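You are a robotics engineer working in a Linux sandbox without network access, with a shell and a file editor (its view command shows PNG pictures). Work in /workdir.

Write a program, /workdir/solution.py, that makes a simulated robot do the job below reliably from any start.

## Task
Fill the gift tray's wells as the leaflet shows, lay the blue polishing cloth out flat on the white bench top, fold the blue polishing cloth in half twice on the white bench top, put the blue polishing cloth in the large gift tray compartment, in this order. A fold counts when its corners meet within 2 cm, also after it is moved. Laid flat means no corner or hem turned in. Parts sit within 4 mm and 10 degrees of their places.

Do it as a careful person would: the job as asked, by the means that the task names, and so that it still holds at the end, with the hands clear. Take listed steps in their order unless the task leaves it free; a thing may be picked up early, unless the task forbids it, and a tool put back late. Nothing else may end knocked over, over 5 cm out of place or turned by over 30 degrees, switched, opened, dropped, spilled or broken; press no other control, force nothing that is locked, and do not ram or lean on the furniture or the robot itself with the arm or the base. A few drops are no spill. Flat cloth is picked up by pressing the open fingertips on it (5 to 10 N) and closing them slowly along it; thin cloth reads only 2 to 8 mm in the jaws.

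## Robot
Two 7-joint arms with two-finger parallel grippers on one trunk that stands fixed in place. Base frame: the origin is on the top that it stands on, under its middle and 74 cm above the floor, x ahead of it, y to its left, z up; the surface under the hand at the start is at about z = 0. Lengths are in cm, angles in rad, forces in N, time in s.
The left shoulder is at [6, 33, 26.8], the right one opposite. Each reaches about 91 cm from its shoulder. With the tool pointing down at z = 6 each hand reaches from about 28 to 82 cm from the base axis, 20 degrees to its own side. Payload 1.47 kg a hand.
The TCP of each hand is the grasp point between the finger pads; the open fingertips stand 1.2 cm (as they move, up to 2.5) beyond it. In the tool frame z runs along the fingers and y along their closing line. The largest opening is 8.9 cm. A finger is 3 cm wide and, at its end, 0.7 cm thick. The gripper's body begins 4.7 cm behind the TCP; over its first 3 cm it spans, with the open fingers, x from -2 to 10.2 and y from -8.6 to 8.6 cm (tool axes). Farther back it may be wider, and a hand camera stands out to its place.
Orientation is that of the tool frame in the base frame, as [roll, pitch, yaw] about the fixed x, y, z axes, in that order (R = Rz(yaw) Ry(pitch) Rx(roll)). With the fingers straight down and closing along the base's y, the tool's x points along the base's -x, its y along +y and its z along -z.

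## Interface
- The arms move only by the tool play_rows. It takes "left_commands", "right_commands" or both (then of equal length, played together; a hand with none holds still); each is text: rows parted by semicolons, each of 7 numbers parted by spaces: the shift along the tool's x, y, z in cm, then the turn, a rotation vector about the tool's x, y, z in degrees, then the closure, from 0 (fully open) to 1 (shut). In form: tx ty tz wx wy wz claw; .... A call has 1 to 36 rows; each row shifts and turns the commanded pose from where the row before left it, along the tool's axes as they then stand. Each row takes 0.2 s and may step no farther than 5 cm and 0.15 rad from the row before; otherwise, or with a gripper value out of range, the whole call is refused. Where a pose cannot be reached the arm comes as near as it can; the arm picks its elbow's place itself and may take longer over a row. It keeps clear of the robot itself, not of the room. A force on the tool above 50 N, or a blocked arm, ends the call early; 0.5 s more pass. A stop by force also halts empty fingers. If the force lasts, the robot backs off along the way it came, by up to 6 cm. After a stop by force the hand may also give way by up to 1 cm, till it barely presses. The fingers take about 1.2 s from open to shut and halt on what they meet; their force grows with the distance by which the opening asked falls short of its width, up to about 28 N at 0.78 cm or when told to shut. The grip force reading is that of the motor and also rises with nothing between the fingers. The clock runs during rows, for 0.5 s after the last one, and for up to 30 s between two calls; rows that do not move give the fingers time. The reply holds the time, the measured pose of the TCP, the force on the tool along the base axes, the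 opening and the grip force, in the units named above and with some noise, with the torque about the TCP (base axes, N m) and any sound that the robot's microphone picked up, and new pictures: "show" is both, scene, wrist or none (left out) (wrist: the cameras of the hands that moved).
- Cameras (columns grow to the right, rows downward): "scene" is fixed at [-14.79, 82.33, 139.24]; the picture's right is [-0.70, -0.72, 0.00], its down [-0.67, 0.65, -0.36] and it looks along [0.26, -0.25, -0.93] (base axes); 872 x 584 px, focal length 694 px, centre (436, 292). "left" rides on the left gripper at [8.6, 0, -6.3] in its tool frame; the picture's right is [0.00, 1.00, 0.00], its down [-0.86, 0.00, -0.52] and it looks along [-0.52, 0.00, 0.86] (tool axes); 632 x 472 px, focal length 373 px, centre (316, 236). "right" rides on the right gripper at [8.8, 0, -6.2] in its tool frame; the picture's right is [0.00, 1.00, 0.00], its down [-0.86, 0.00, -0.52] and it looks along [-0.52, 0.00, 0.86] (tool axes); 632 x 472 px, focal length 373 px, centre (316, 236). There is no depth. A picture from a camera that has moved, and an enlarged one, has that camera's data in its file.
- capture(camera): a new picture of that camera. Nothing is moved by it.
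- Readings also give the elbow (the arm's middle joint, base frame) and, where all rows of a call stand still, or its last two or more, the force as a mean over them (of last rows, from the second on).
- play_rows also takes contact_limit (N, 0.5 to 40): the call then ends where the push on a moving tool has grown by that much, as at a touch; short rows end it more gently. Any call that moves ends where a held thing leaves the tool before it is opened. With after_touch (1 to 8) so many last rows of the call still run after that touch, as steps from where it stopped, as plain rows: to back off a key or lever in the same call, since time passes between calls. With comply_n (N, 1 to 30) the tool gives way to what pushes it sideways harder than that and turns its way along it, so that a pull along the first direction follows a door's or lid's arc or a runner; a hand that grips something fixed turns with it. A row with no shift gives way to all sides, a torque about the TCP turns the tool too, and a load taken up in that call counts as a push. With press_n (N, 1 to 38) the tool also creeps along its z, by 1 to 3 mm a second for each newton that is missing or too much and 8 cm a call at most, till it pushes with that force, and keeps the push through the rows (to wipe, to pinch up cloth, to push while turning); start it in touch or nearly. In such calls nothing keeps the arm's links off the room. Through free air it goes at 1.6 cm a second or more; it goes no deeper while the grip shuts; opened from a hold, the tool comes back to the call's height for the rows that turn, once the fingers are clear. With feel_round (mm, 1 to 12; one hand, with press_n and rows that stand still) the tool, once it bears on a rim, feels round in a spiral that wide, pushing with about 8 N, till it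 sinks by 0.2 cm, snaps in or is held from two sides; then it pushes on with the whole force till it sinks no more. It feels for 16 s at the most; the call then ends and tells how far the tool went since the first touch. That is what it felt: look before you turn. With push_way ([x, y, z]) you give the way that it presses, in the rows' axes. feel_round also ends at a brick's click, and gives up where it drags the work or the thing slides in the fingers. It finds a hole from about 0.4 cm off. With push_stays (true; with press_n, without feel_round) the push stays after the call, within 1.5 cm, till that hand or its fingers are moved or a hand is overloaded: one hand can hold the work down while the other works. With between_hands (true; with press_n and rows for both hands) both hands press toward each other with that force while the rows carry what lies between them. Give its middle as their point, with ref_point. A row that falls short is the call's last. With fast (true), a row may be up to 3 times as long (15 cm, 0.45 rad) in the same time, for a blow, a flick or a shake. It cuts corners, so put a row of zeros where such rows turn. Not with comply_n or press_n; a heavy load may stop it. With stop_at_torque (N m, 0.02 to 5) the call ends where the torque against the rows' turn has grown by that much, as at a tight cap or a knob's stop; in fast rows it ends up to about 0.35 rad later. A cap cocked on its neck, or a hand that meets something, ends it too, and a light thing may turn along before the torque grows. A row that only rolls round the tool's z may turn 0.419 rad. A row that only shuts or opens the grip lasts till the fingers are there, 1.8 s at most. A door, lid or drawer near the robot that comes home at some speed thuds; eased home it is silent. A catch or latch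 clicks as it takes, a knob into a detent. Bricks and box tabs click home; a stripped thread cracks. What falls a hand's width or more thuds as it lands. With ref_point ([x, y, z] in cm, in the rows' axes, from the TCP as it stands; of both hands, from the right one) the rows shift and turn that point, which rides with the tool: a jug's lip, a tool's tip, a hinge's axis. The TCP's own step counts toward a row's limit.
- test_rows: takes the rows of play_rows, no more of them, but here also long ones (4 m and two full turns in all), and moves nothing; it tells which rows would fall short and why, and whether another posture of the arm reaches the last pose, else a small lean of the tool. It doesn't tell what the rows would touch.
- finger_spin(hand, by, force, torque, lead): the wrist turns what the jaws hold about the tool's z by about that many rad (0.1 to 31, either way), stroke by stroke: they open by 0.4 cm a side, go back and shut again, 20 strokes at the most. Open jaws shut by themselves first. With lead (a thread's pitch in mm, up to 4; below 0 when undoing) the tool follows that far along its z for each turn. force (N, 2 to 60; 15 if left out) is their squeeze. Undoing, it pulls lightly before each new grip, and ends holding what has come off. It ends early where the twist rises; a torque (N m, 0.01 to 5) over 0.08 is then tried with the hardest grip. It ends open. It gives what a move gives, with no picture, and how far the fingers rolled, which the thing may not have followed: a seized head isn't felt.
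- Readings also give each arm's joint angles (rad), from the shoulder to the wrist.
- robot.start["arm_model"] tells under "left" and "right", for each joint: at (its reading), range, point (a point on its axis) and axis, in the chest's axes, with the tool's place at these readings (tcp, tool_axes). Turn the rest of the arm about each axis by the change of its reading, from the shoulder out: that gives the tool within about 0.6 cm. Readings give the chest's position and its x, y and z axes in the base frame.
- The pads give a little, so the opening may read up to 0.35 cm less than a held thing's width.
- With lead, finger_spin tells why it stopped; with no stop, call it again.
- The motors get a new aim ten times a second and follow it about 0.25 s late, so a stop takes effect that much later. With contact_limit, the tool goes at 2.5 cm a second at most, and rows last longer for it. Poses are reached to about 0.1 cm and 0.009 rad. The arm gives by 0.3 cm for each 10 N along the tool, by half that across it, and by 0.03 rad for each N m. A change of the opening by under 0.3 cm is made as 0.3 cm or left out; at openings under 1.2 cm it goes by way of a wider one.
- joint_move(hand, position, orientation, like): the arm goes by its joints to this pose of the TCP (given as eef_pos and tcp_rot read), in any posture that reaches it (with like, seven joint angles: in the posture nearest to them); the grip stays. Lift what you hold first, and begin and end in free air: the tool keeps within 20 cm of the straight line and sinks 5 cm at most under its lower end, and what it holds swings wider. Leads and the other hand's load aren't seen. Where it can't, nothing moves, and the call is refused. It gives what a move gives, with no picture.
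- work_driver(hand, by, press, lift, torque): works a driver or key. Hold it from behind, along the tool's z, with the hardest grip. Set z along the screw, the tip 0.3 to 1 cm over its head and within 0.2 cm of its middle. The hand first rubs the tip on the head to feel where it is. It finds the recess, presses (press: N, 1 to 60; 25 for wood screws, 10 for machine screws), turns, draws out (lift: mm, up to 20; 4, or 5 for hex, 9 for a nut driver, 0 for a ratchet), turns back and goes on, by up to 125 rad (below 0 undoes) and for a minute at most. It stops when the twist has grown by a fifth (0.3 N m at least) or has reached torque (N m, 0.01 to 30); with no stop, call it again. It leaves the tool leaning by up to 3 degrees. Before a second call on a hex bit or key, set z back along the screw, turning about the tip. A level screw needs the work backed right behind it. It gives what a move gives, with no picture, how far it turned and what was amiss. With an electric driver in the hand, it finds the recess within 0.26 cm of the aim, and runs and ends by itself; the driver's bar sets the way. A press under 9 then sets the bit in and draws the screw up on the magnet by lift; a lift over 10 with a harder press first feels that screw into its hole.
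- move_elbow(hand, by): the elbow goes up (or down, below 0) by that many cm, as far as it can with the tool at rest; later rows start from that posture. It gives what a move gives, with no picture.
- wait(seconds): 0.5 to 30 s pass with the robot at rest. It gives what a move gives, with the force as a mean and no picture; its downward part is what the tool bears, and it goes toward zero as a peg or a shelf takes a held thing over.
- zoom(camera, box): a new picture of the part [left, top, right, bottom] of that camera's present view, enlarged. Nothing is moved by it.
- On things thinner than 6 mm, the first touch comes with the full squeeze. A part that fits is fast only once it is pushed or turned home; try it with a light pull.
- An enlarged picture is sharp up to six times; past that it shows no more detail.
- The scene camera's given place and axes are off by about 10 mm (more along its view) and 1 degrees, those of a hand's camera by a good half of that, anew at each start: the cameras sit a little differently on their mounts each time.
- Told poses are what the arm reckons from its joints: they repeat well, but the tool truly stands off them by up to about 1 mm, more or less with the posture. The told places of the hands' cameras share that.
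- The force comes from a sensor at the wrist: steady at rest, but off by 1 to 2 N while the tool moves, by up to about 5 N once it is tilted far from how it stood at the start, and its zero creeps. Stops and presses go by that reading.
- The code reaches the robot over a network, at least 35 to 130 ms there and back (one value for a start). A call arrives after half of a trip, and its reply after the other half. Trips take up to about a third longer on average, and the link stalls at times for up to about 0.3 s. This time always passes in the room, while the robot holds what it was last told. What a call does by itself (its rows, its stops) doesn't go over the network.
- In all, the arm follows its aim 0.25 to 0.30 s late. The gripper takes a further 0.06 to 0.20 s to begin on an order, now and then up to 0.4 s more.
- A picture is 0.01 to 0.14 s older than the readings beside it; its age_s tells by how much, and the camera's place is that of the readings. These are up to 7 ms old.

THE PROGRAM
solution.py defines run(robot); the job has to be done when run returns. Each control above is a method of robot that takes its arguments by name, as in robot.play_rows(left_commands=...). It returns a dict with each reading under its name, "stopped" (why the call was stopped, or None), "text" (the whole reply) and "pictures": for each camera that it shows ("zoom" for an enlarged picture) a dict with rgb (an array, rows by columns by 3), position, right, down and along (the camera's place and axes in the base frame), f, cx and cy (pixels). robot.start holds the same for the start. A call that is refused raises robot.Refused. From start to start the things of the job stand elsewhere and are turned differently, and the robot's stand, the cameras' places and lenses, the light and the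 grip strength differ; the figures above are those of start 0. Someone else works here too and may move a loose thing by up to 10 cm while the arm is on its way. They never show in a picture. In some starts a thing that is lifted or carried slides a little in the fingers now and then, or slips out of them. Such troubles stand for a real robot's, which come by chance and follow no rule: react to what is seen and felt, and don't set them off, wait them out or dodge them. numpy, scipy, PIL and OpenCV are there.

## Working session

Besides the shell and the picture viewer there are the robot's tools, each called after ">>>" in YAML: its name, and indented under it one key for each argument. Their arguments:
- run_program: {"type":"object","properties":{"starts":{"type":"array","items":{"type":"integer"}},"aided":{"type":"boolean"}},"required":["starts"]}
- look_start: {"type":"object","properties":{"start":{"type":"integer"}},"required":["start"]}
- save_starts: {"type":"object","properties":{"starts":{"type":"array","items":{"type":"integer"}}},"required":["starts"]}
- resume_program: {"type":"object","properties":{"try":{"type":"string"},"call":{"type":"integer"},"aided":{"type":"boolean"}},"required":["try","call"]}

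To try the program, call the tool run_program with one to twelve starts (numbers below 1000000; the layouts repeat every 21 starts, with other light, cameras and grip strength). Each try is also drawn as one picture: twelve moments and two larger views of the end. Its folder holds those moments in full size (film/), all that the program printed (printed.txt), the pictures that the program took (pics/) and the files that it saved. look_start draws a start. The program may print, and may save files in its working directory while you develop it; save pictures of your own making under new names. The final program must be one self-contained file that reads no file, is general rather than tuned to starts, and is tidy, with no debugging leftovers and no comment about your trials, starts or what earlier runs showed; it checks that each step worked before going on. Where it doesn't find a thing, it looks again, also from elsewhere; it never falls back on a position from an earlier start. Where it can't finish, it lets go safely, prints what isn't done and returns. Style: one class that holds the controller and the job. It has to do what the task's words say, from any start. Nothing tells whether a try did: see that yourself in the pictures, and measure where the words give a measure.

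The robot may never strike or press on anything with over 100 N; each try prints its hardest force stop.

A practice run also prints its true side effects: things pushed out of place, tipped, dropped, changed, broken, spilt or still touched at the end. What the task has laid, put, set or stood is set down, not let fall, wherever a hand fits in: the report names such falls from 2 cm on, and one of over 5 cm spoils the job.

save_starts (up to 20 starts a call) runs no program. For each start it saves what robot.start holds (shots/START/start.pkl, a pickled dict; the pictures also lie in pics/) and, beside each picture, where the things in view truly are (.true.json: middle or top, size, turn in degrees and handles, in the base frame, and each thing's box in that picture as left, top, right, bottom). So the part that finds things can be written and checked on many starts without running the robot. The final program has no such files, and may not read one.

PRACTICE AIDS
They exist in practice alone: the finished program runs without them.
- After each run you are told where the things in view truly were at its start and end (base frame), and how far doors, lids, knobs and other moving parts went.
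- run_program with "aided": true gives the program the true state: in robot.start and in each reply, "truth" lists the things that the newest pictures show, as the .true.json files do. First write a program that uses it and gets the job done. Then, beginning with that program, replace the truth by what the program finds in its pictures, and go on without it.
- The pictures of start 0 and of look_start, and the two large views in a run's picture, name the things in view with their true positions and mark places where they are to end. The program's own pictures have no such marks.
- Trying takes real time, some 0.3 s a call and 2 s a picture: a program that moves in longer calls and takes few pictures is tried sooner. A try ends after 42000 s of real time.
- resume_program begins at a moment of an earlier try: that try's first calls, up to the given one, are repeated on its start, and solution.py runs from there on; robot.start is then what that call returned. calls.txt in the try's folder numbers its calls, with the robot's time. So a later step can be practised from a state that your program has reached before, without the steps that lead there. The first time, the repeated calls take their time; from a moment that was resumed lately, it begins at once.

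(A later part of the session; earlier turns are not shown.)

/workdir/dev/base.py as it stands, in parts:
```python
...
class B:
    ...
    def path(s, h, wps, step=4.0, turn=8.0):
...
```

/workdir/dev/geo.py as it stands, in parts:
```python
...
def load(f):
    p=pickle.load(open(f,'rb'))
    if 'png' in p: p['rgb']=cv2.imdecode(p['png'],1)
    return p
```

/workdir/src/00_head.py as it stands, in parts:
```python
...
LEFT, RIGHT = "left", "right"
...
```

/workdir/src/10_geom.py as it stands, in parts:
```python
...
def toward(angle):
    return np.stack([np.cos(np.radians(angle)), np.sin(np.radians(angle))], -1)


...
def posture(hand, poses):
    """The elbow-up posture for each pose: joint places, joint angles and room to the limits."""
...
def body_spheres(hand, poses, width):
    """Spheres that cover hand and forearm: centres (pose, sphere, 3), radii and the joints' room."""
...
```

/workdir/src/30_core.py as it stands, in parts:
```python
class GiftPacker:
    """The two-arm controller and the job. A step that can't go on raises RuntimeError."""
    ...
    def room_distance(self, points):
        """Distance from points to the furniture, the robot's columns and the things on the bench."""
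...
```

View /workdir/tmp/a.png

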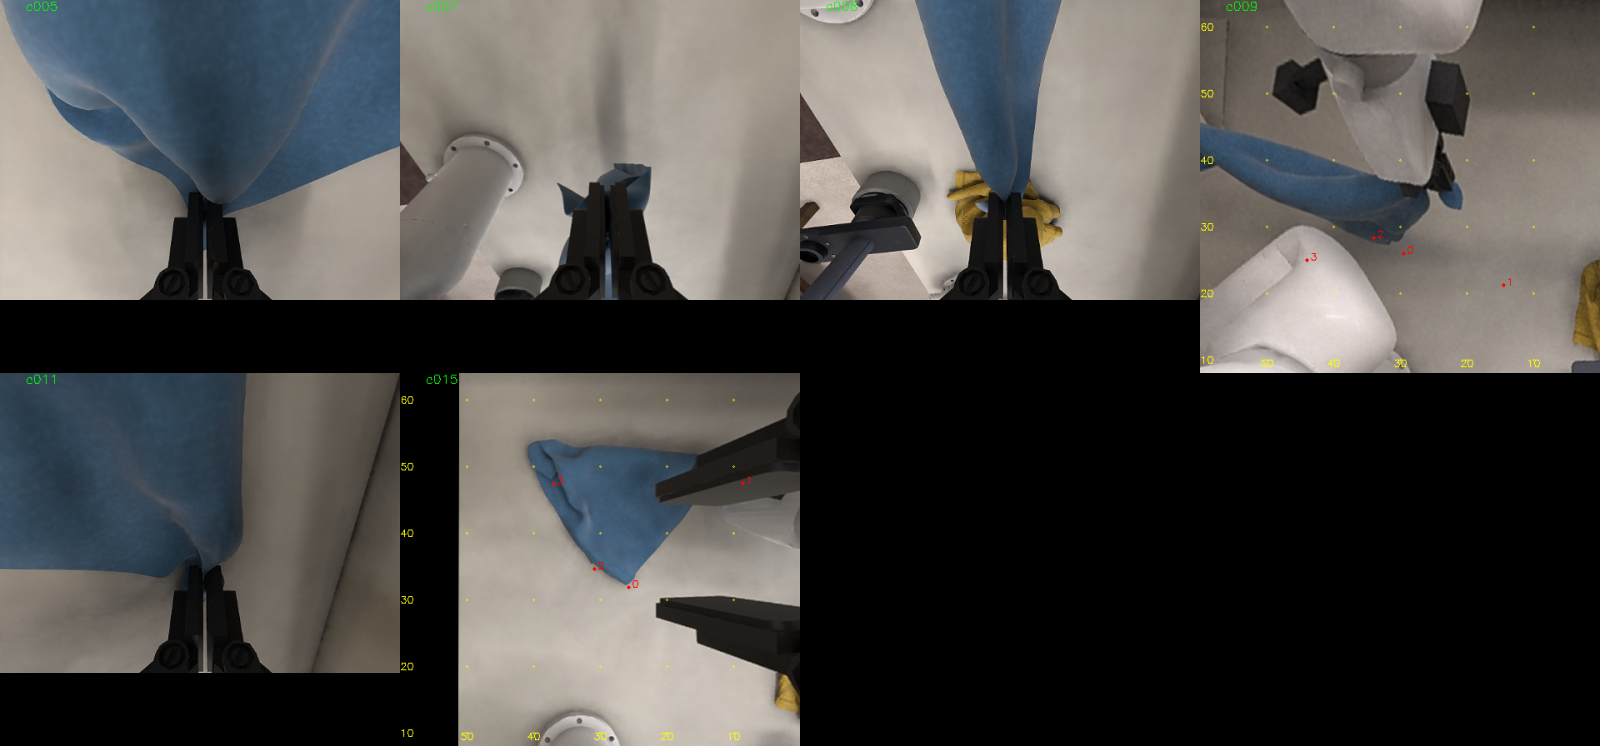

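```bash
cd /workdir && ls && cat src/00_head.py src/10_geom.py src/30_core.py
```

```text
__pycache__
dev
l.sh
mk.sh
montage.py
pics
runs
shots
solution.py
src
start0
tab.py
tmp
v.sh
"""Pack a gift set: seat six parts in the tray, then spread, fold and stow the cloth.

Lengths are in cm and angles in degrees. A hand pose is the vector
[x, y, z, yaw, lean_x, lean_y]: yaw is the heading that the hand's camera looks along,
and lean is the way and the angle by which the wrist leans from upright.
"""
from types import SimpleNamespace

import cv2
import numpy as np
from scipy.optimize import least_squares
from scipy.spatial.transform import Rotation

# The robot.
LEFT, RIGHT = "left", "right"
SHOULDER = {LEFT: np.array([6.0, 33.0, 26.8]), RIGHT: np.array([6.0, -33.0, 26.8])}
UPPER_ARM, UPPER_CRANK = 29.77, 10.16
FOREARM, FORE_CRANK = 35.12, 12.75
WRIST_OFFSET, TOOL_LENGTH = 7.6, 24.7
OPEN = 8.9
CAMERA_MOUNT = np.array([8.7, 0.0, -6.3])

# The fixed room: walls and the window sill that overhangs the bench.
BACK_WALL_X, SIDE_WALL_Y, FRONT_EDGE_X = 63.6, 103.0, -4.4
SILL = np.array([[42.0, -200.0, 36.3], [70.0, 29.7, 39.6]])


def unit(v):
    v = np.asarray(v, float)
    return v / np.maximum(np.linalg.norm(v, axis=-1, keepdims=True), 1e-9)


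def length(v):
    return np.linalg.norm(v, axis=-1)


def heading(v):
    v = np.asarray(v, float)
    return np.degrees(np.arctan2(v[..., 1], v[..., 0]))


def toward(angle):
    return np.stack([np.cos(np.radians(angle)), np.sin(np.radians(angle))], -1)


def wrap(angle, period=360.0):
    return (angle + period / 2) % period - period / 2


def turned(points, angle):
    return np.asarray(points, float) @ np.array([toward(angle), toward(angle + 90)])


def pose_at(xy, z, yaw, lean=(0.0, 0.0)):
    return np.array([xy[0], xy[1], z, yaw, lean[0], lean[1]], float)


def raised(pose, z):
    return pose_at(pose, z, pose[3], pose[4:])


def axes_of(poses):
    """The tool's axes (as columns) for one pose or an array of them."""
    poses = np.asarray(poses, float)
    zero = np.zeros_like(poses[..., 0])
    lean = Rotation.from_rotvec(np.stack([-poses[..., 5], poses[..., 4], zero], -1), degrees=True)
    spin = Rotation.from_rotvec(np.stack([zero, zero, poses[..., 3]], -1), degrees=True)
    return (lean * spin).as_matrix() * [-1.0, 1.0, -1.0]


def pose_of(position, axes):
    up = -axes[:, 2]
    lean = unit(up[:2]) * np.degrees(np.arctan2(length(up[:2]), up[2]))
    spin = axes_of(pose_at(position, 0, 0, lean)).T @ axes
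    return pose_at(position, position[2], -heading(spin[:, 0]), lean)


def fingertip(width):
    """How far the fingertips stand beyond the TCP at this opening."""
    return np.sqrt(5.5 ** 2 - (width / 2 - 0.8) ** 2) - 2.94


def box_distance(points, low, high):
    """Signed distance to an axis-parallel box."""
    beyond = np.maximum(np.asarray(low) - points, points - np.asarray(high))
    return length(np.maximum(beyond, 0)) + np.minimum(beyond.max(-1), 0)


def posture(hand, poses):
    """The elbow-up posture for each pose: joint places, joint angles and room to the limits."""
    axes = axes_of(poses)
    along = axes[..., 2]
    flange = poses[:, :3] - TOOL_LENGTH * along
    outward = unit(flange - SHOULDER[hand])
    for _ in range(8):
        wrist = flange - WRIST_OFFSET * outward
        span = wrist - SHOULDER[hand]
        reach = np.clip(length(span), 8.0, UPPER_ARM + FOREARM - 0.01)
        level = unit(span * [1, 1, 0])
        rise = np.arctan2(span[:, 2], length(span[:, :2]))
        upper = rise + np.arccos((reach ** 2 + UPPER_ARM ** 2 - FOREARM ** 2) / (2 * reach * UPPER_ARM))
        fore = rise - np.arccos((reach ** 2 + FOREARM ** 2 - UPPER_ARM ** 2) / (2 * reach * FOREARM))
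        fore -= np.radians(FORE_CRANK)
        shaft = level * np.cos(fore)[:, None] + np.outer(np.sin(fore), [0, 0, 1])
        hinge = unit(np.cross(shaft, along))
        outward = np.cross(along, hinge)
    side = np.cross([0, 0, 1], level)
    elbow = SHOULDER[hand] + UPPER_ARM * (level * np.cos(upper)[:, None] + np.outer(np.sin(upper), [0, 0, 1]))
    mirror = -1.0 if hand == LEFT else 1.0
    pitch = np.pi / 2 - upper - np.radians(UPPER_CRANK)
    twist = np.arctan2((np.cross(side, hinge) * shaft).sum(1), (side * hinge).sum(1))
    bend = np.arccos(np.clip((shaft * along).sum(1), -1, 1))
    spin = -heading(np.einsum("nij,ni->nj", axes, outward) * [1, -1, 1])
    wound = poses[:, 3] - heading(span) + 180
    spin = wound + wrap(spin - wound)
    joints = np.stack([mirror * np.radians(heading(span)), pitch, 0 * pitch, np.pi / 2 - fore - pitch,
                       mirror * twist, bend, -mirror * np.radians(spin)], 1)
    room = np.min([length(span) - 14.0, 64.0 - length(span), (170 - abs(spin)) / 5,
                   (bend - 0.15) * 20, (1.4 - abs(twist)) * 10], 0)
    return SimpleNamespace(axes=axes, flange=flange, wrist=wrist, elbow=elbow, shaft=shaft,
                           hinge=mirror * hinge, side=mirror * side, joints=joints, room=room)


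def body_spheres(hand, poses, width):
    """Spheres that cover hand and forearm: centres (pose, sphere, 3), radii and the joints' room."""
    arm = posture(hand, poses)
    tip, half = fingertip(width), width / 2
    tool = [[*CAMERA_MOUNT, 2.3], [5.5, 0, -10, 1.5], [0, 0, -16, 4.4], [0, 0, -20, 4.4], [0, 0, -23.5, 4.4]]
    for s in (-1, 1):
        tool += [[x, s * (half + 0.3), tip - 0.5, 0.5] for x in (-1.1, 0, 1.1)]
        tool += [[x, s * (half + 0.5), tip - 2.2, 0.8] for x in (-0.8, 0.8)]
        tool += [[0, s * (half + 0.9), tip - 4.4, 1.6], [0, s * (half + 2.2), tip - 7, 2.0], [0, s * 2.0, -11, 4.0]]
    tool = np.array(tool)
    links = [(arm.wrist, 4.8), ((arm.wrist + arm.flange) / 2, 4.6), (arm.wrist - 5 * arm.hinge, 4.6),
             (arm.wrist - 5 * arm.hinge - 7 * arm.shaft, 4.6), (arm.wrist - 2 * arm.hinge - 13 * arm.shaft, 4.8),
             (arm.wrist - 19 * arm.shaft, 5.0), (arm.wrist - 26 * arm.shaft, 5.2),
             (arm.wrist - 33 * arm.shaft - 2 * arm.side, 6.0), (arm.elbow - 2 * arm.side, 7.5)]
    centres = np.concatenate([poses[:, None, :3] + tool[:, :3] @ arm.axes.transpose(0, 2, 1),
                              np.stack([centre for centre, _ in links], 1)], 1)
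    return centres, np.r_[tool[:, 3], [radius for _, radius in links]], arm.room


class GiftPacker:
    """The two-arm controller and the job. A step that can't go on raises RuntimeError."""

    def __init__(self, robot):
        self.robot = robot
        self.now = dict(robot.start)
        self.opening = {hand: self.now[hand + "_width"] for hand in SHOULDER}
        self.mount = {hand: np.zeros(7) for hand in SHOULDER}
        self.tray = None
        self.leaflet = None
        self.clutter = {}
        self.done = []

    # ------------------------------------------------------------------ motion

    def pose(self, hand):
        """The measured pose, its yaw counted the way the last joint is wound."""
        axes = Rotation.from_euler("xyz", self.now[hand + "_tcp_rot"]).as_matrix()
        pose = pose_of(self.now[hand + "_eef_pos"], axes)
        spin = np.degrees(self.now[hand + "_joint angles"][6]) * (1 if hand == LEFT else -1)
        near = heading(pose[:2] - SHOULDER[hand][:2]) - 180 + spin
        pose[3] = near + wrap(pose[3] - near)
        return pose

    def width(self, hand):
        return self.now[hand + "_width"]

    @staticmethod
    def unwound(hand, pose):
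        """The same pose with the yaw that lies within the last joint's range."""
        middle = heading(pose[:2] - SHOULDER[hand][:2]) - 180
        return pose_at(pose, pose[2], middle + wrap(pose[3] - middle), pose[4:])

    @staticmethod
    def steps(waypoints, step=4.0):
        """Poses along straight legs, the first left out. A waypoint may hold a pose per hand."""
        poses = []
        for a, b in zip(waypoints, waypoints[1:]):
            change = np.asarray(b) - a
            count = max(1, np.ceil(length(change[..., :3]).max() / step), np.ceil(length(change[..., 3:]).max() / 7.5))
            poses.extend(np.linspace(a, b, int(count) + 1)[1:])
        return np.array(poses)

    def room_distance(self, points):
        """Distance from points to the furniture, the robot's columns and the things on the bench."""
        flat = points[..., :2]
        gaps = [BACK_WALL_X - points[..., 0], SIDE_WALL_Y - points[..., 1], box_distance(points, *SILL) - 0.5,
                length(flat) - 7.0]
        gaps += [np.maximum(length(flat - shoulder[:2]) - 7.0, points[..., 2] - 30) for shoulder in SHOULDER.values()]
        if self.leaflet is not None:
            local = turned(flat - self.leaflet[:2], -self.leaflet[2])
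            face = 0.454 * points[..., 2] - 0.891 * local[..., 0]
            beyond = np.stack([face, abs(local[..., 1]) - 21.0, points[..., 2] - 26.5], -1)
            gaps.append(box_distance(beyond, -1e3, 0) - 0.3)
        return np.min(gaps, 0)

    def clutter_distance(self, points, ignore=()):
        """Distance from points to the tray and to the loose things, each a set of upright cylinders."""
        gaps = [np.full(points.shape[:-1], 99.0)]
        if self.tray is not None and "tray" not in ignore:
            local = np.dstack([turned(points[..., :2] - self.tray[:2], -self.tray[2]), points[..., 2]])
            gaps.append(box_distance(local, [*-TRAY_HALF, -9], [*TRAY_HALF, TRAY_RIM]))
        for name, cylinders in self.clutter.items():
            if name not in ignore:
                for x, y, radius, height in cylinders:
                    gaps.append(np.maximum(length(points[..., :2] - [x, y]) - radius, points[..., 2] - height))
        return np.min(gaps, 0)

    def margin(self, hand, poses, width=None, ignore=()):
        """The least room that the arm has at these poses; below zero they can't be taken."""
        poses = np.atleast_2d(poses)
        centres, radii, room = body_spheres(hand, poses, self.width(hand) if width is None else width)
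        gaps = np.minimum(self.room_distance(centres), self.clutter_distance(centres, ignore)) - radii
        return min(room.min(), gaps.min())

    def play(self, paths, openings=None, **options):
        """Run the hands through equally many poses. Tells whether the rows were stopped."""
        rows = {}
        for hand, poses in paths.items():
            poses = np.vstack([self.pose(hand), poses])
            axes = axes_of(poses)
            shifts = np.einsum("nij,ni->nj", axes[:-1], np.diff(poses[:, :3], axis=0))
            turns = Rotation.from_matrix(axes[:-1].transpose(0, 2, 1) @ axes[1:]).as_rotvec(degrees=True)
            asked = np.broadcast_to(self.opening[hand] if openings is None else openings, len(shifts))
            self.opening[hand] = asked[-1]
            table = np.c_[shifts, turns, np.clip(1 - asked / OPEN, 0, 1)]
            rows[hand + "_commands"] = [" ".join(f"{value:.4f}" for value in row) for row in table]
        for first in range(0, len(shifts), 36):
            commands = {key: ";".join(lines[first:first + 36]) for key, lines in rows.items()}
            self.now.update(self.robot.play_rows(**commands, **options))
            if self.now["stopped"]:
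                return True
        return False

    def follow(self, paths, openings=None):
        """Play paths that should meet nothing, and check that the hands arrived."""
        if self.play(paths, openings):
            raise RuntimeError(self.now["stopped"])
        for hand, poses in paths.items():
            if length(self.pose(hand)[:3] - poses[-1][:3]) > 1.5:
                raise RuntimeError(f"the {hand} hand fell short of its goal")

    def move(self, hand, *waypoints, step=3.0, opening=None):
        self.follow({hand: self.steps([self.pose(hand), *waypoints], step)}, opening)

    def move_both(self, *waypoints, step=2.5):
        """Move both hands in step; each waypoint is a pair of poses, left then right."""
        poses = self.steps([np.array([self.pose(LEFT), self.pose(RIGHT)]), *map(np.array, waypoints)], step)
        self.follow({LEFT: poses[:, 0], RIGHT: poses[:, 1]})

    def grip(self, hand, opening, rows=1, **options):
        openings = np.linspace(self.opening[hand], opening, rows + 1)[1:]
        self.play({hand: np.tile(self.pose(hand), (rows, 1))}, openings, **options)

    def rest(self, seconds=0.5):
        self.now.update(self.robot.wait(seconds=seconds))

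    def routes(self, hand, start, goal):
        """Ways through free air, the plainest first."""
        base = SHOULDER[hand][:2]
        angles = [heading(pose[:2] - base) for pose in (start, goal)]

        def drawn_in(pose, z):
            xy = base + 28.5 * unit(pose[:2] - base) if hand == LEFT else [min(pose[0], 30.0), pose[1]]
            return pose_at(xy, z, pose[3], pose[4:])

        def halfway(z):
            xy = base + 30.0 * toward(np.mean(angles)) if hand == LEFT else [28.0, (start[1] + goal[1]) / 2]
            return pose_at(xy, z, (start[3] + goal[3]) / 2)

        yield []
        for z in sorted({max(start[2], goal[2], floor) for floor in (0.0, 14.0, 22.0, 30.0)}):
            exits = [[[raised(pose, z)], [drawn_in(pose, pose[2]), drawn_in(pose, z)],
                      [drawn_in(pose, z)], [pose_at(pose, z, pose[3])]] for pose in (start, goal)]
            for out in exits[0]:
                for back in exits[1]:
                    yield out + back[::-1]
                    yield out + [halfway(z)] + back[::-1]

    def travel(self, hand, goal, opening=None, ignore=(), step=4.5):
        """Go to a pose by a way that keeps the arm clear."""
        start = self.pose(hand)
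        width = max(self.width(hand), opening or 0)
        wanted = min(1.5, self.margin(hand, [start, goal], width, ignore) - 0.2)
        for vias in self.routes(hand, start, goal):
            way = [start, *vias, goal]
            if self.margin(hand, self.steps(way, 1.5), width, ignore) >= wanted:
                return self.follow({hand: self.steps(way, step)}, opening)
        raise RuntimeError(f"no clear way for the {hand} hand")
```

```bash
cd /workdir && cat mk.sh l.sh dev/dbg.py dev/tp.py dev/e12.py dev/e13.py dev/o.py dev/geo.py; ls runs dev
```

```text
cat src/[0-8]*.py dev/dbg.py "$@" > solution.py; python3 -m py_compile solution.py
R=$(ls -dt runs/*/ | head -1); grep -E "${1:-.}" $R/log.txt | cut -c1-190; python3 dev/o.py; date


import pickle as _pk, time as _tm, sys as _sys, traceback as _tb
np.set_printoptions(precision=1, suppress=True, linewidth=200)
_log = open('log.txt', 'w')
def LOG(*a): print(*a, file=_log, flush=True)
class Spy:
    def __init__(s, robot):
        s.r = robot; s.start = robot.start; s.Refused = robot.Refused; s.n = 0; s.st = dict(robot.start); s.truth = robot.start.get('truth'); s.t0 = _tm.time(); s.job = None
    def __getattr__(s, name):
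        f = getattr(s.r, name)
        def call(**k):
            who = '>'.join(x.name for x in _tb.extract_stack()[-7:-1] if x.name not in ('play', 'follow', 'run', '<module>', 'main', '_run_module_as_main', '_run_code', '<lambda>', '<listcomp>'))
            r = f(**k); s.n += 1
            s.truth = r.get('truth', s.truth)
            if name in ('capture', 'zoom'):
                pic = list(r['pictures'].values())[0]
                _pk.dump({**{a: b for a, b in pic.items() if a != 'rgb'}, 'cam': k['camera'], 'truth': s.truth, 'who': who, 'job': {a: b for a, b in vars(s.job).items() if a not in ('robot', 'now')} if s.job else None,
                          'png': cv2.imencode('.png', pic['rgb'])[1], 'st': {a: b for a, b in s.st.items() if a not in ('pictures', 'truth')}}, open(f'c{s.n:03d}.pkl', 'wb'))
                LOG(f'#{s.n} cap {k["camera"]} {who}')
            else:
                s.st.update(r)
                hands = [h for h in ('left', 'right') if h+'_commands' in k or k.get('hand') == h]
                for h in hands:
                    LOG(f"#{s.n} [{_tm.time()-s.t0:.0f}s t={s.st['t']:.0f}] {who} {h[0]} {pose_of(s.st[h+'_eef_pos'], Rotation.from_euler('xyz', s.st[h+'_tcp_rot']).as_matrix())} z={s.st[h+'_eef_pos'][2]} F={np.array(s.st[h+'_contact_force'])} w={s.st[h+'_width']} g={s.st[h+'_grip_force']} q3,7={s.st[h+'_joint angles'][2]:.1f},{s.st[h+'_joint angles'][6]:.1f}")
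                for l in r['text'].split('\n'):
                    if not l.startswith(('t:', 'left_', 'right_', 'chest', 'head pan', 'stops so', 'hardest', 'truth')) and 'joints allow' not in l and 'as much as was asked' not in l: LOG('    !!', l[:200])
            return r
        return call
    def things(s, name): return [t for t in s.truth or [] if name in t['name']]
    def cloth(s):
        for t in s.things('polishing cloth'): LOG('CLOTH', t['own_corners'], 'open', t['lies_open'], 'top', t['top_z']); return np.array(t['own_corners'])
def begin(robot):
    spy = Spy(robot); j = GiftPacker(spy); spy.job = j
    for h in SHOULDER:
        if robot.start[h+'_grip_force'] > 5: j.opening[h] = 0.0
    return spy, j
def pinch(j, h, p, w=4.0, f=7, rows=None):
    j.travel(h, raised(p, 7), opening=w)
    j.move(h, raised(p, 3.6), step=2)
    j.play({h: j.steps([j.pose(h), raised(p, 1.8)], 0.3)}, contact_limit=3)
    j.grip(h, 0, rows or int(w/0.4), press_n=f)
    return j.width(h) > 0.05
P = lambda *a: np.array((list(a)+[0, 0])[:6], float)
def run(robot):
    s, j = begin(robot)
    g = P(28, -15, 26, -120)
    ok = pinch(j, RIGHT, P(29.9, 19.9, 0, -97), 4.2); s.capture(camera=RIGHT); s.cloth()
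    if not ok: return
    d = length(j.pose(LEFT)[:2]-j.pose(RIGHT)[:2]); LOG(d)
    def pair(x, y, z, lean=0, d=d): return [P(x, y, z, -100), P(*([x, y]+d*toward(-100)), z, -100, *(lean*toward(170)))]
    j.move_both(pair(28, 44, 26)); s.capture(camera=LEFT); s.capture(camera=RIGHT); s.capture(camera='scene'); s.cloth()
    W = [pair(28, 44, 26), pair(47, 40.5, 7, 30), pair(52, 39.5, 3.4, 30)]
    S = j.steps([np.array(w) for w in W], 1); LOG(j.margin(LEFT, S[:, 0]), j.margin(RIGHT, S[:, 1]))
    j.move_both(*W[1:]); s.capture(camera=RIGHT); s.cloth()
    j.grip(LEFT, 3.5); j.move(LEFT, raised(j.pose(LEFT), 10)); j.travel(LEFT, P(36, 36, 32, -90, 0, -10)); s.capture(camera=LEFT); s.cloth()
def run(robot):
    s, j = begin(robot)
    j.move(RIGHT, P(47.2, 11.8, 3.4, -100), step=2); s.capture(camera=RIGHT); C = s.cloth()
    a = heading(C[1,:2]-C[0,:2])+42
    ok = pinch(j, LEFT, P(*(C[0,:2]+2.7*toward(a)), 0, a-90), 3.6); s.capture(camera=LEFT); s.cloth()
    if not ok: return
    d = length(j.pose(LEFT)[:2]-j.pose(RIGHT)[:2]); LOG(d)
    def pair(x, y, z, lean=0, yl=-100, d=20.5): return [P(x, y, z, yl), P(*([x, y]+d*toward(-100)), z, -100, *(lean*toward(170)))]
    j.move_both([P(34, 28, 6, -100), P(43, 12, 6, -100, -15, 0)], [P(32, 36, 16, -100), P(33, 16, 16, -100)], pair(25, 42, 31))
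    s.capture(camera=RIGHT); s.capture(camera='scene'); s.cloth()
    W = [pair(25, 42, 31), pair(36, 40, 21, 15), pair(50, 37.5, 7, 30, -70), pair(54, 37, 3.4, 30, -60)]
    S = j.steps([np.array(w) for w in W], 1); LOG(j.margin(LEFT, S[:, 0]), j.margin(RIGHT, S[:, 1]))
    j.move_both(*W[1:]); s.capture(camera=RIGHT); s.capture(camera=LEFT); s.cloth()
    j.grip(LEFT, 3.5); j.grip(RIGHT, 3.5); j.move(LEFT, raised(j.pose(LEFT), 8)); j.move(RIGHT, raised(j.pose(RIGHT), 7))
    j.travel(RIGHT, P(28, -15, 26, -120))
    j.travel(LEFT, P(34, 36, 36, -90, 5, -10)); s.capture(camera=LEFT); s.capture(camera='scene'); s.cloth()
import sys; sys.path[:0]=['dev','.']
from geo import *; from montage import montage; import glob,os
R=sorted(glob.glob('runs/*/'),key=os.path.getmtime)[-1]
files=sys.argv[1:] or sorted(glob.glob(R+'c[0-9]*.pkl'))
ims=[]
for f in files:
    p=load(f)
    if p['position'][2]<18 or p['along'][2]>-0.7 or p['st'].get(p.get('cam','left')+'_width',9)<1: im=cv2.resize(p['rgb'][...,::-1],(480,360))
    else:
        im=ortho(p,8,64,0,60,0.3,8)
        for x in range(10,64,10): cv2.putText(im,str(x),(0,(64-x)*8+4),0,.4,(0,255,255))
        for y in range(10,60,10):
            cv2.putText(im,str(y),((60-y)*8-8,440),0,.4,(0,255,255))
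            for x in range(10,64,10): cv2.circle(im,((60-y)*8,(64-x)*8),1,(0,255,255))
        for t in p['truth'] or []:
            if 'polishing' in t['name']:
                for i,c in enumerate(t['own_corners']):
                    q=(int((60-c[1])*8),int((64-c[0])*8)); cv2.circle(im,q,2,(0,0,255),-1); cv2.putText(im,f'{i}',(q[0]+4,q[1]),0,.4,(0,0,255))
    cv2.putText(im,f[-8:-4],(30,12),0,.5,(0,255,0)); ims.append(im)
montage(ims,min(4,len(ims)),400,'tmp/a.png'); print(R,open(R+'calls.txt').readlines()[-1])
import numpy as np, cv2, pickle, json
def proj(pic, P):
    d = np.asarray(P, float) - pic['position']; z = d @ pic['along']
    return np.stack([pic['cx'] + pic['f']*(d @ pic['right'])/z, pic['cy'] + pic['f']*(d @ pic['down'])/z], -1)
def ortho(pic, x0, x1, y0, y1, z=0, s=10):
    X, Y = np.meshgrid(np.arange(x1, x0, -1/s), np.arange(y1, y0, -1/s), indexing='ij')
    uv = proj(pic, np.stack([X, Y, z+0*X], -1)).astype(np.float32)
    return cv2.remap(pic['rgb'][..., ::-1].copy(), uv[..., 0]-.5, uv[..., 1]-.5, cv2.INTER_CUBIC)
def load(f):
    p=pickle.load(open(f,'rb'))
    if 'png' in p: p['rgb']=cv2.imdecode(p['png'],1)
    return p
dev:
ba.py
base.py
dbg.py
e1.py
e10.py
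e11.py
e12.py
e13.py
e2.py
e3.py
e4.py
e5.py
e6.py
e7.py
e8.py
e9.py
geo.py
o.py
tp.py

runs:
002_start1
004_start0
005_start1
005_start12
006_start1
007_start1
008_start1
009_start1
010_start1
011_start1
012_start1
013_start1
014_start1
015_start1
016_start1
017_start1
```

```bash
cd /workdir && cat runs/017_start1/log.txt | cut -c1-220 | head -30; cat runs/016_start1/log.txt | cut -c1-200 | tail -25; ls runs/016_start1 runs/017_start1
```

```text
#1 [6s t=203] move r [ 46.9  11.8   3.3 -99.7 -16.3   3.3] z=3.3 F=[ 0.1 -0.1  0.3] w=0.2 g=28.1 q3,7=0.2,-0.1
    !! the right forearm leant on something, up to 14 N
    !! stopped in row 4 (right hand): the force on the tool passed its limit at 50 N (the readings are from after the stop); the commanded pose is now the measured one
#1 [3s t=182] pinch>travel r [ 29.9  19.9   7.  -97.2  -0.1  -0.3] z=6.99 F=[ 0.3 -0.1  0.1] w=4.2 g=0.0 q3,7=0.3,-0.2
#2 [6s t=183] pinch>move r [ 29.9  20.    3.6 -96.7   0.1  -0.1] z=3.6 F=[ 0.3 -0.2 -0.1] w=4.2 g=0.1 q3,7=0.2,-0.2
#3 [11s t=185] pinch r [ 30.   19.9   2.6 -97.1  -0.    0. ] z=2.59 F=[0.2 0.  1. ] w=4.2 g=0.1 q3,7=0.2,-0.2
#4 [30s t=190] pinch>grip r [ 30.1  20.1   2.6 -97.1  -0.2  -0.2] z=2.65 F=[0.3 0.2 7.1] w=0.2 g=27.8 q3,7=0.2,-0.2
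#5 cap right 
CLOTH [[31.5, 23.5, 2.0], [29.2, 16.4, 0.1], [33.2, 31.9, 0.1], [34.4, 48.0, 0.0]] open 0.37 top 3.6
28.111449624663617
#6 [41s t=192] move_both l [ 28.   44.   26.  -99.9  -0.2   0.1] z=26.01 F=[ 0.2 -0.4  0.2] w=0.29 g=9.3 q3,7=0.2,0.8
#6 [41s t=192] move_both r [ 23.   16.2  25.6 -99.8   0.1   0.3] z=25.6 F=[ 0.  -0.1 -0.2] w=0.2 g=28.0 q3,7=0.3,-0.1
#7 cap left 
#8 cap right 
#9 cap scene 
CLOTH [[26.0, 29.4, 3.3], [21.2, 14.4, 21.1], [28.3, 33.9, 5.9], [24.9, 43.9, 21.1]] open 0.23 top 24.9
5.459655408365761 0.602504184836878
#10 [57s t=196] move_both l [ 52.   39.4   3.3 -99.9   0.1   0. ] z=3.3 F=[-0.1 -0.3  1.3] w=0.29 g=9.4 q3,7=0.4,1.5
#10 [57s t=196] move_both r [  47.2   11.8    3.3 -100.3  -29.1    5.4] z=3.31 F=[-0.3 -0.4  0.5] w=0.2 g=27.9 q3,7=0.0,0.2
#11 cap right 
CLOTH [[31.8, 25.7, 0.1], [47.4, 8.6, 0.1], [34.7, 30.8, 0.1], [47.6, 37.2, 1.3]] open 0.42 top 3.5
#12 [61s t=198] grip l [ 51.9  39.4   3.3 -99.9   0.1   0. ] z=3.3 F=[-0.1  0.1  0.3] w=3.48 g=0.1 q3,7=0.4,1.5
#13 [64s t=199] move l [ 52.   39.4  10.  -99.9  -0.    0.1] z=9.99 F=[0.5 0.2 0.1] w=3.48 g=0.1 q3,7=0.5,1.4
#14 [73s t=201] travel l [ 36.1  36.   32.  -90.1   0.2 -10.1] z=32.04 F=[0.6 0.1 0.2] w=3.48 g=0.1 q3,7=0.5,1.3
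#15 cap left 
CLOTH [[31.8, 25.7, 0.1], [47.4, 8.6, 0.1], [34.6, 30.8, 0.1], [47.3, 36.9, 0.7]] open 0.42 top 3.7
runs/016_start1:
c005.pkl
c007.pkl
c008.pkl
c009.pkl
c011.pkl
c015.pkl
calls.txt
film
film.png
log.txt
pics
printed.txt
solution.py

runs/017_start1:
calls.txt
film
film.png
log.txt
pics
printed.txt
solution.py
```

View /workdir/start0/pics/000_scene.png

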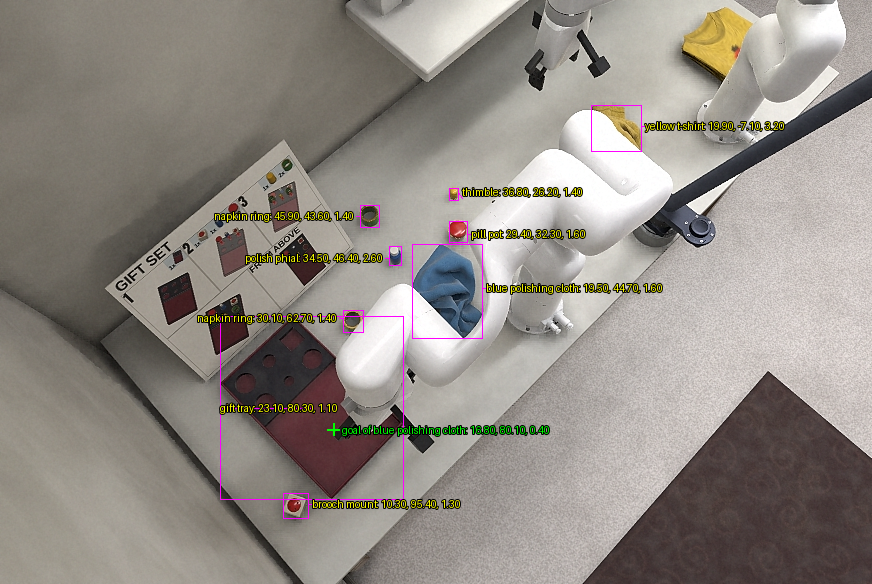

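```bash
cd /workdir && cat >> src/00_head.py <<'EOF'

# The tray, in its own frame: x points from the large compartment to the wells.
TRAY_HALF, TRAY_RIM = np.array([16.25, 10.0]), 2.2
EOF
cat > dev/off.py <<'EOF'
import glob, pickle, sys
src=''.join(open(f).read() for f in sorted(glob.glob('/workdir/src/[0-8]*.py')))
exec(compile(src,'src','exec'))
np.set_printoptions(precision=2, suppress=True, linewidth=200)
P = lambda *a: np.array((list(a)+[0, 0])[:6], float)
def offline(n=1):
    return GiftPacker(SimpleNamespace(start=pickle.load(open(f'/workdir/shots/{n}/start.pkl','rb'))))
EOF
cat > tmp/t.py <<'EOF'
import sys; sys.path[:0]=['dev']
from off import *
j=offline()
for lean in (30,25,20,16,10,0):
    p=P(46.9,11.8,3.3,-99.7,*(lean*toward(170)))
    c,r,room=body_spheres(RIGHT,p[None],0.2)
    g=j.room_distance(c)[0]-r
    a=posture(RIGHT,p[None])
    print(lean,g[-9:],room,a.wrist,a.elbow,a.joints)
EOF
python3 tmp/t.py; tail -20 runs/017_start1/printed.txt; tail -3 runs/017_start1/calls.txt
```

```text
30 [ 7.39  8.09  3.52  0.77  4.71  8.51 12.05 13.95  9.94] [5.21] [[35.1   6.41 25.65]] [[ 18.74 -15.74  47.44]] [[ 0.93  0.63  0.    1.84 -0.88  0.62  0.25]]
25 [ 6.6   6.8   3.21 -0.07  3.93  7.92 11.64 14.41  9.96] [6.8] [[36.    6.04 26.02]] [[ 19.06 -16.01  47.46]] [[ 0.92  0.63  0.    1.82 -0.72  0.6   0.1 ]]
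20 [ 5.87  5.64  3.14 -0.65  3.24  7.35 11.24 14.14  9.89] [8.46] [[36.88  5.86 26.37]] [[ 19.38 -16.17  47.39]] [[ 0.9   0.63  0.    1.81 -0.55  0.61 -0.06]]
16 [ 5.27  4.83  3.17 -1.    2.69  6.87 10.88 13.88  9.75] [9.53] [[37.63  5.84 26.68]] [[ 19.66 -16.23  47.25]] [[ 0.89  0.64  0.    1.78 -0.42  0.63 -0.18]]
10 [ 4.32  3.88  3.2  -1.4   1.78  6.03 10.24 13.38  9.41] [10.55] [[38.94  5.94 27.18]] [[ 20.18 -16.24  46.91]] [[ 0.87  0.65  0.    1.74 -0.24  0.68 -0.35]]
0 [ 3.    3.2   3.2  -1.61 -0.18  4.14  8.7  12.07  8.43] [10.92] [[41.78  6.19 28.  ]] [[ 21.4  -16.13  45.89]] [[ 0.83  0.7   0.    1.63  0.    0.81 -0.57]]
Traceback (most recent call last):
  File "solution.py", line 338, in run
    j.move(RIGHT, P(47.2, 11.8, 3.4, -100), step=2); s.capture(camera=RIGHT); C = s.cloth()
    ~~~~~~^^^^^^^^^^^^^^^^^^^^^^^^^^^^^^^^^^^^^^^^^
  File "solution.py", line 246, in move
    self.follow({hand: self.steps([self.pose(hand), *waypoints], step)}, opening)
    ~~~~~~~~~~~^^^^^^^^^^^^^^^^^^^^^^^^^^^^^^^^^^^^^^^^^^^^^^^^^^^^^^^^^^^^^^^^^^
  File "solution.py", line 240, in follow
    raise RuntimeError(self.now["stopped"])
RuntimeError: stopped in row 4 (right hand): the force on the tool passed its limit at 50 N (the readings are from after the stop); the commanded pose is now the measured one
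122 201.4 s play_rows
123 201.5 s capture
124 202.8 s play_rows
```

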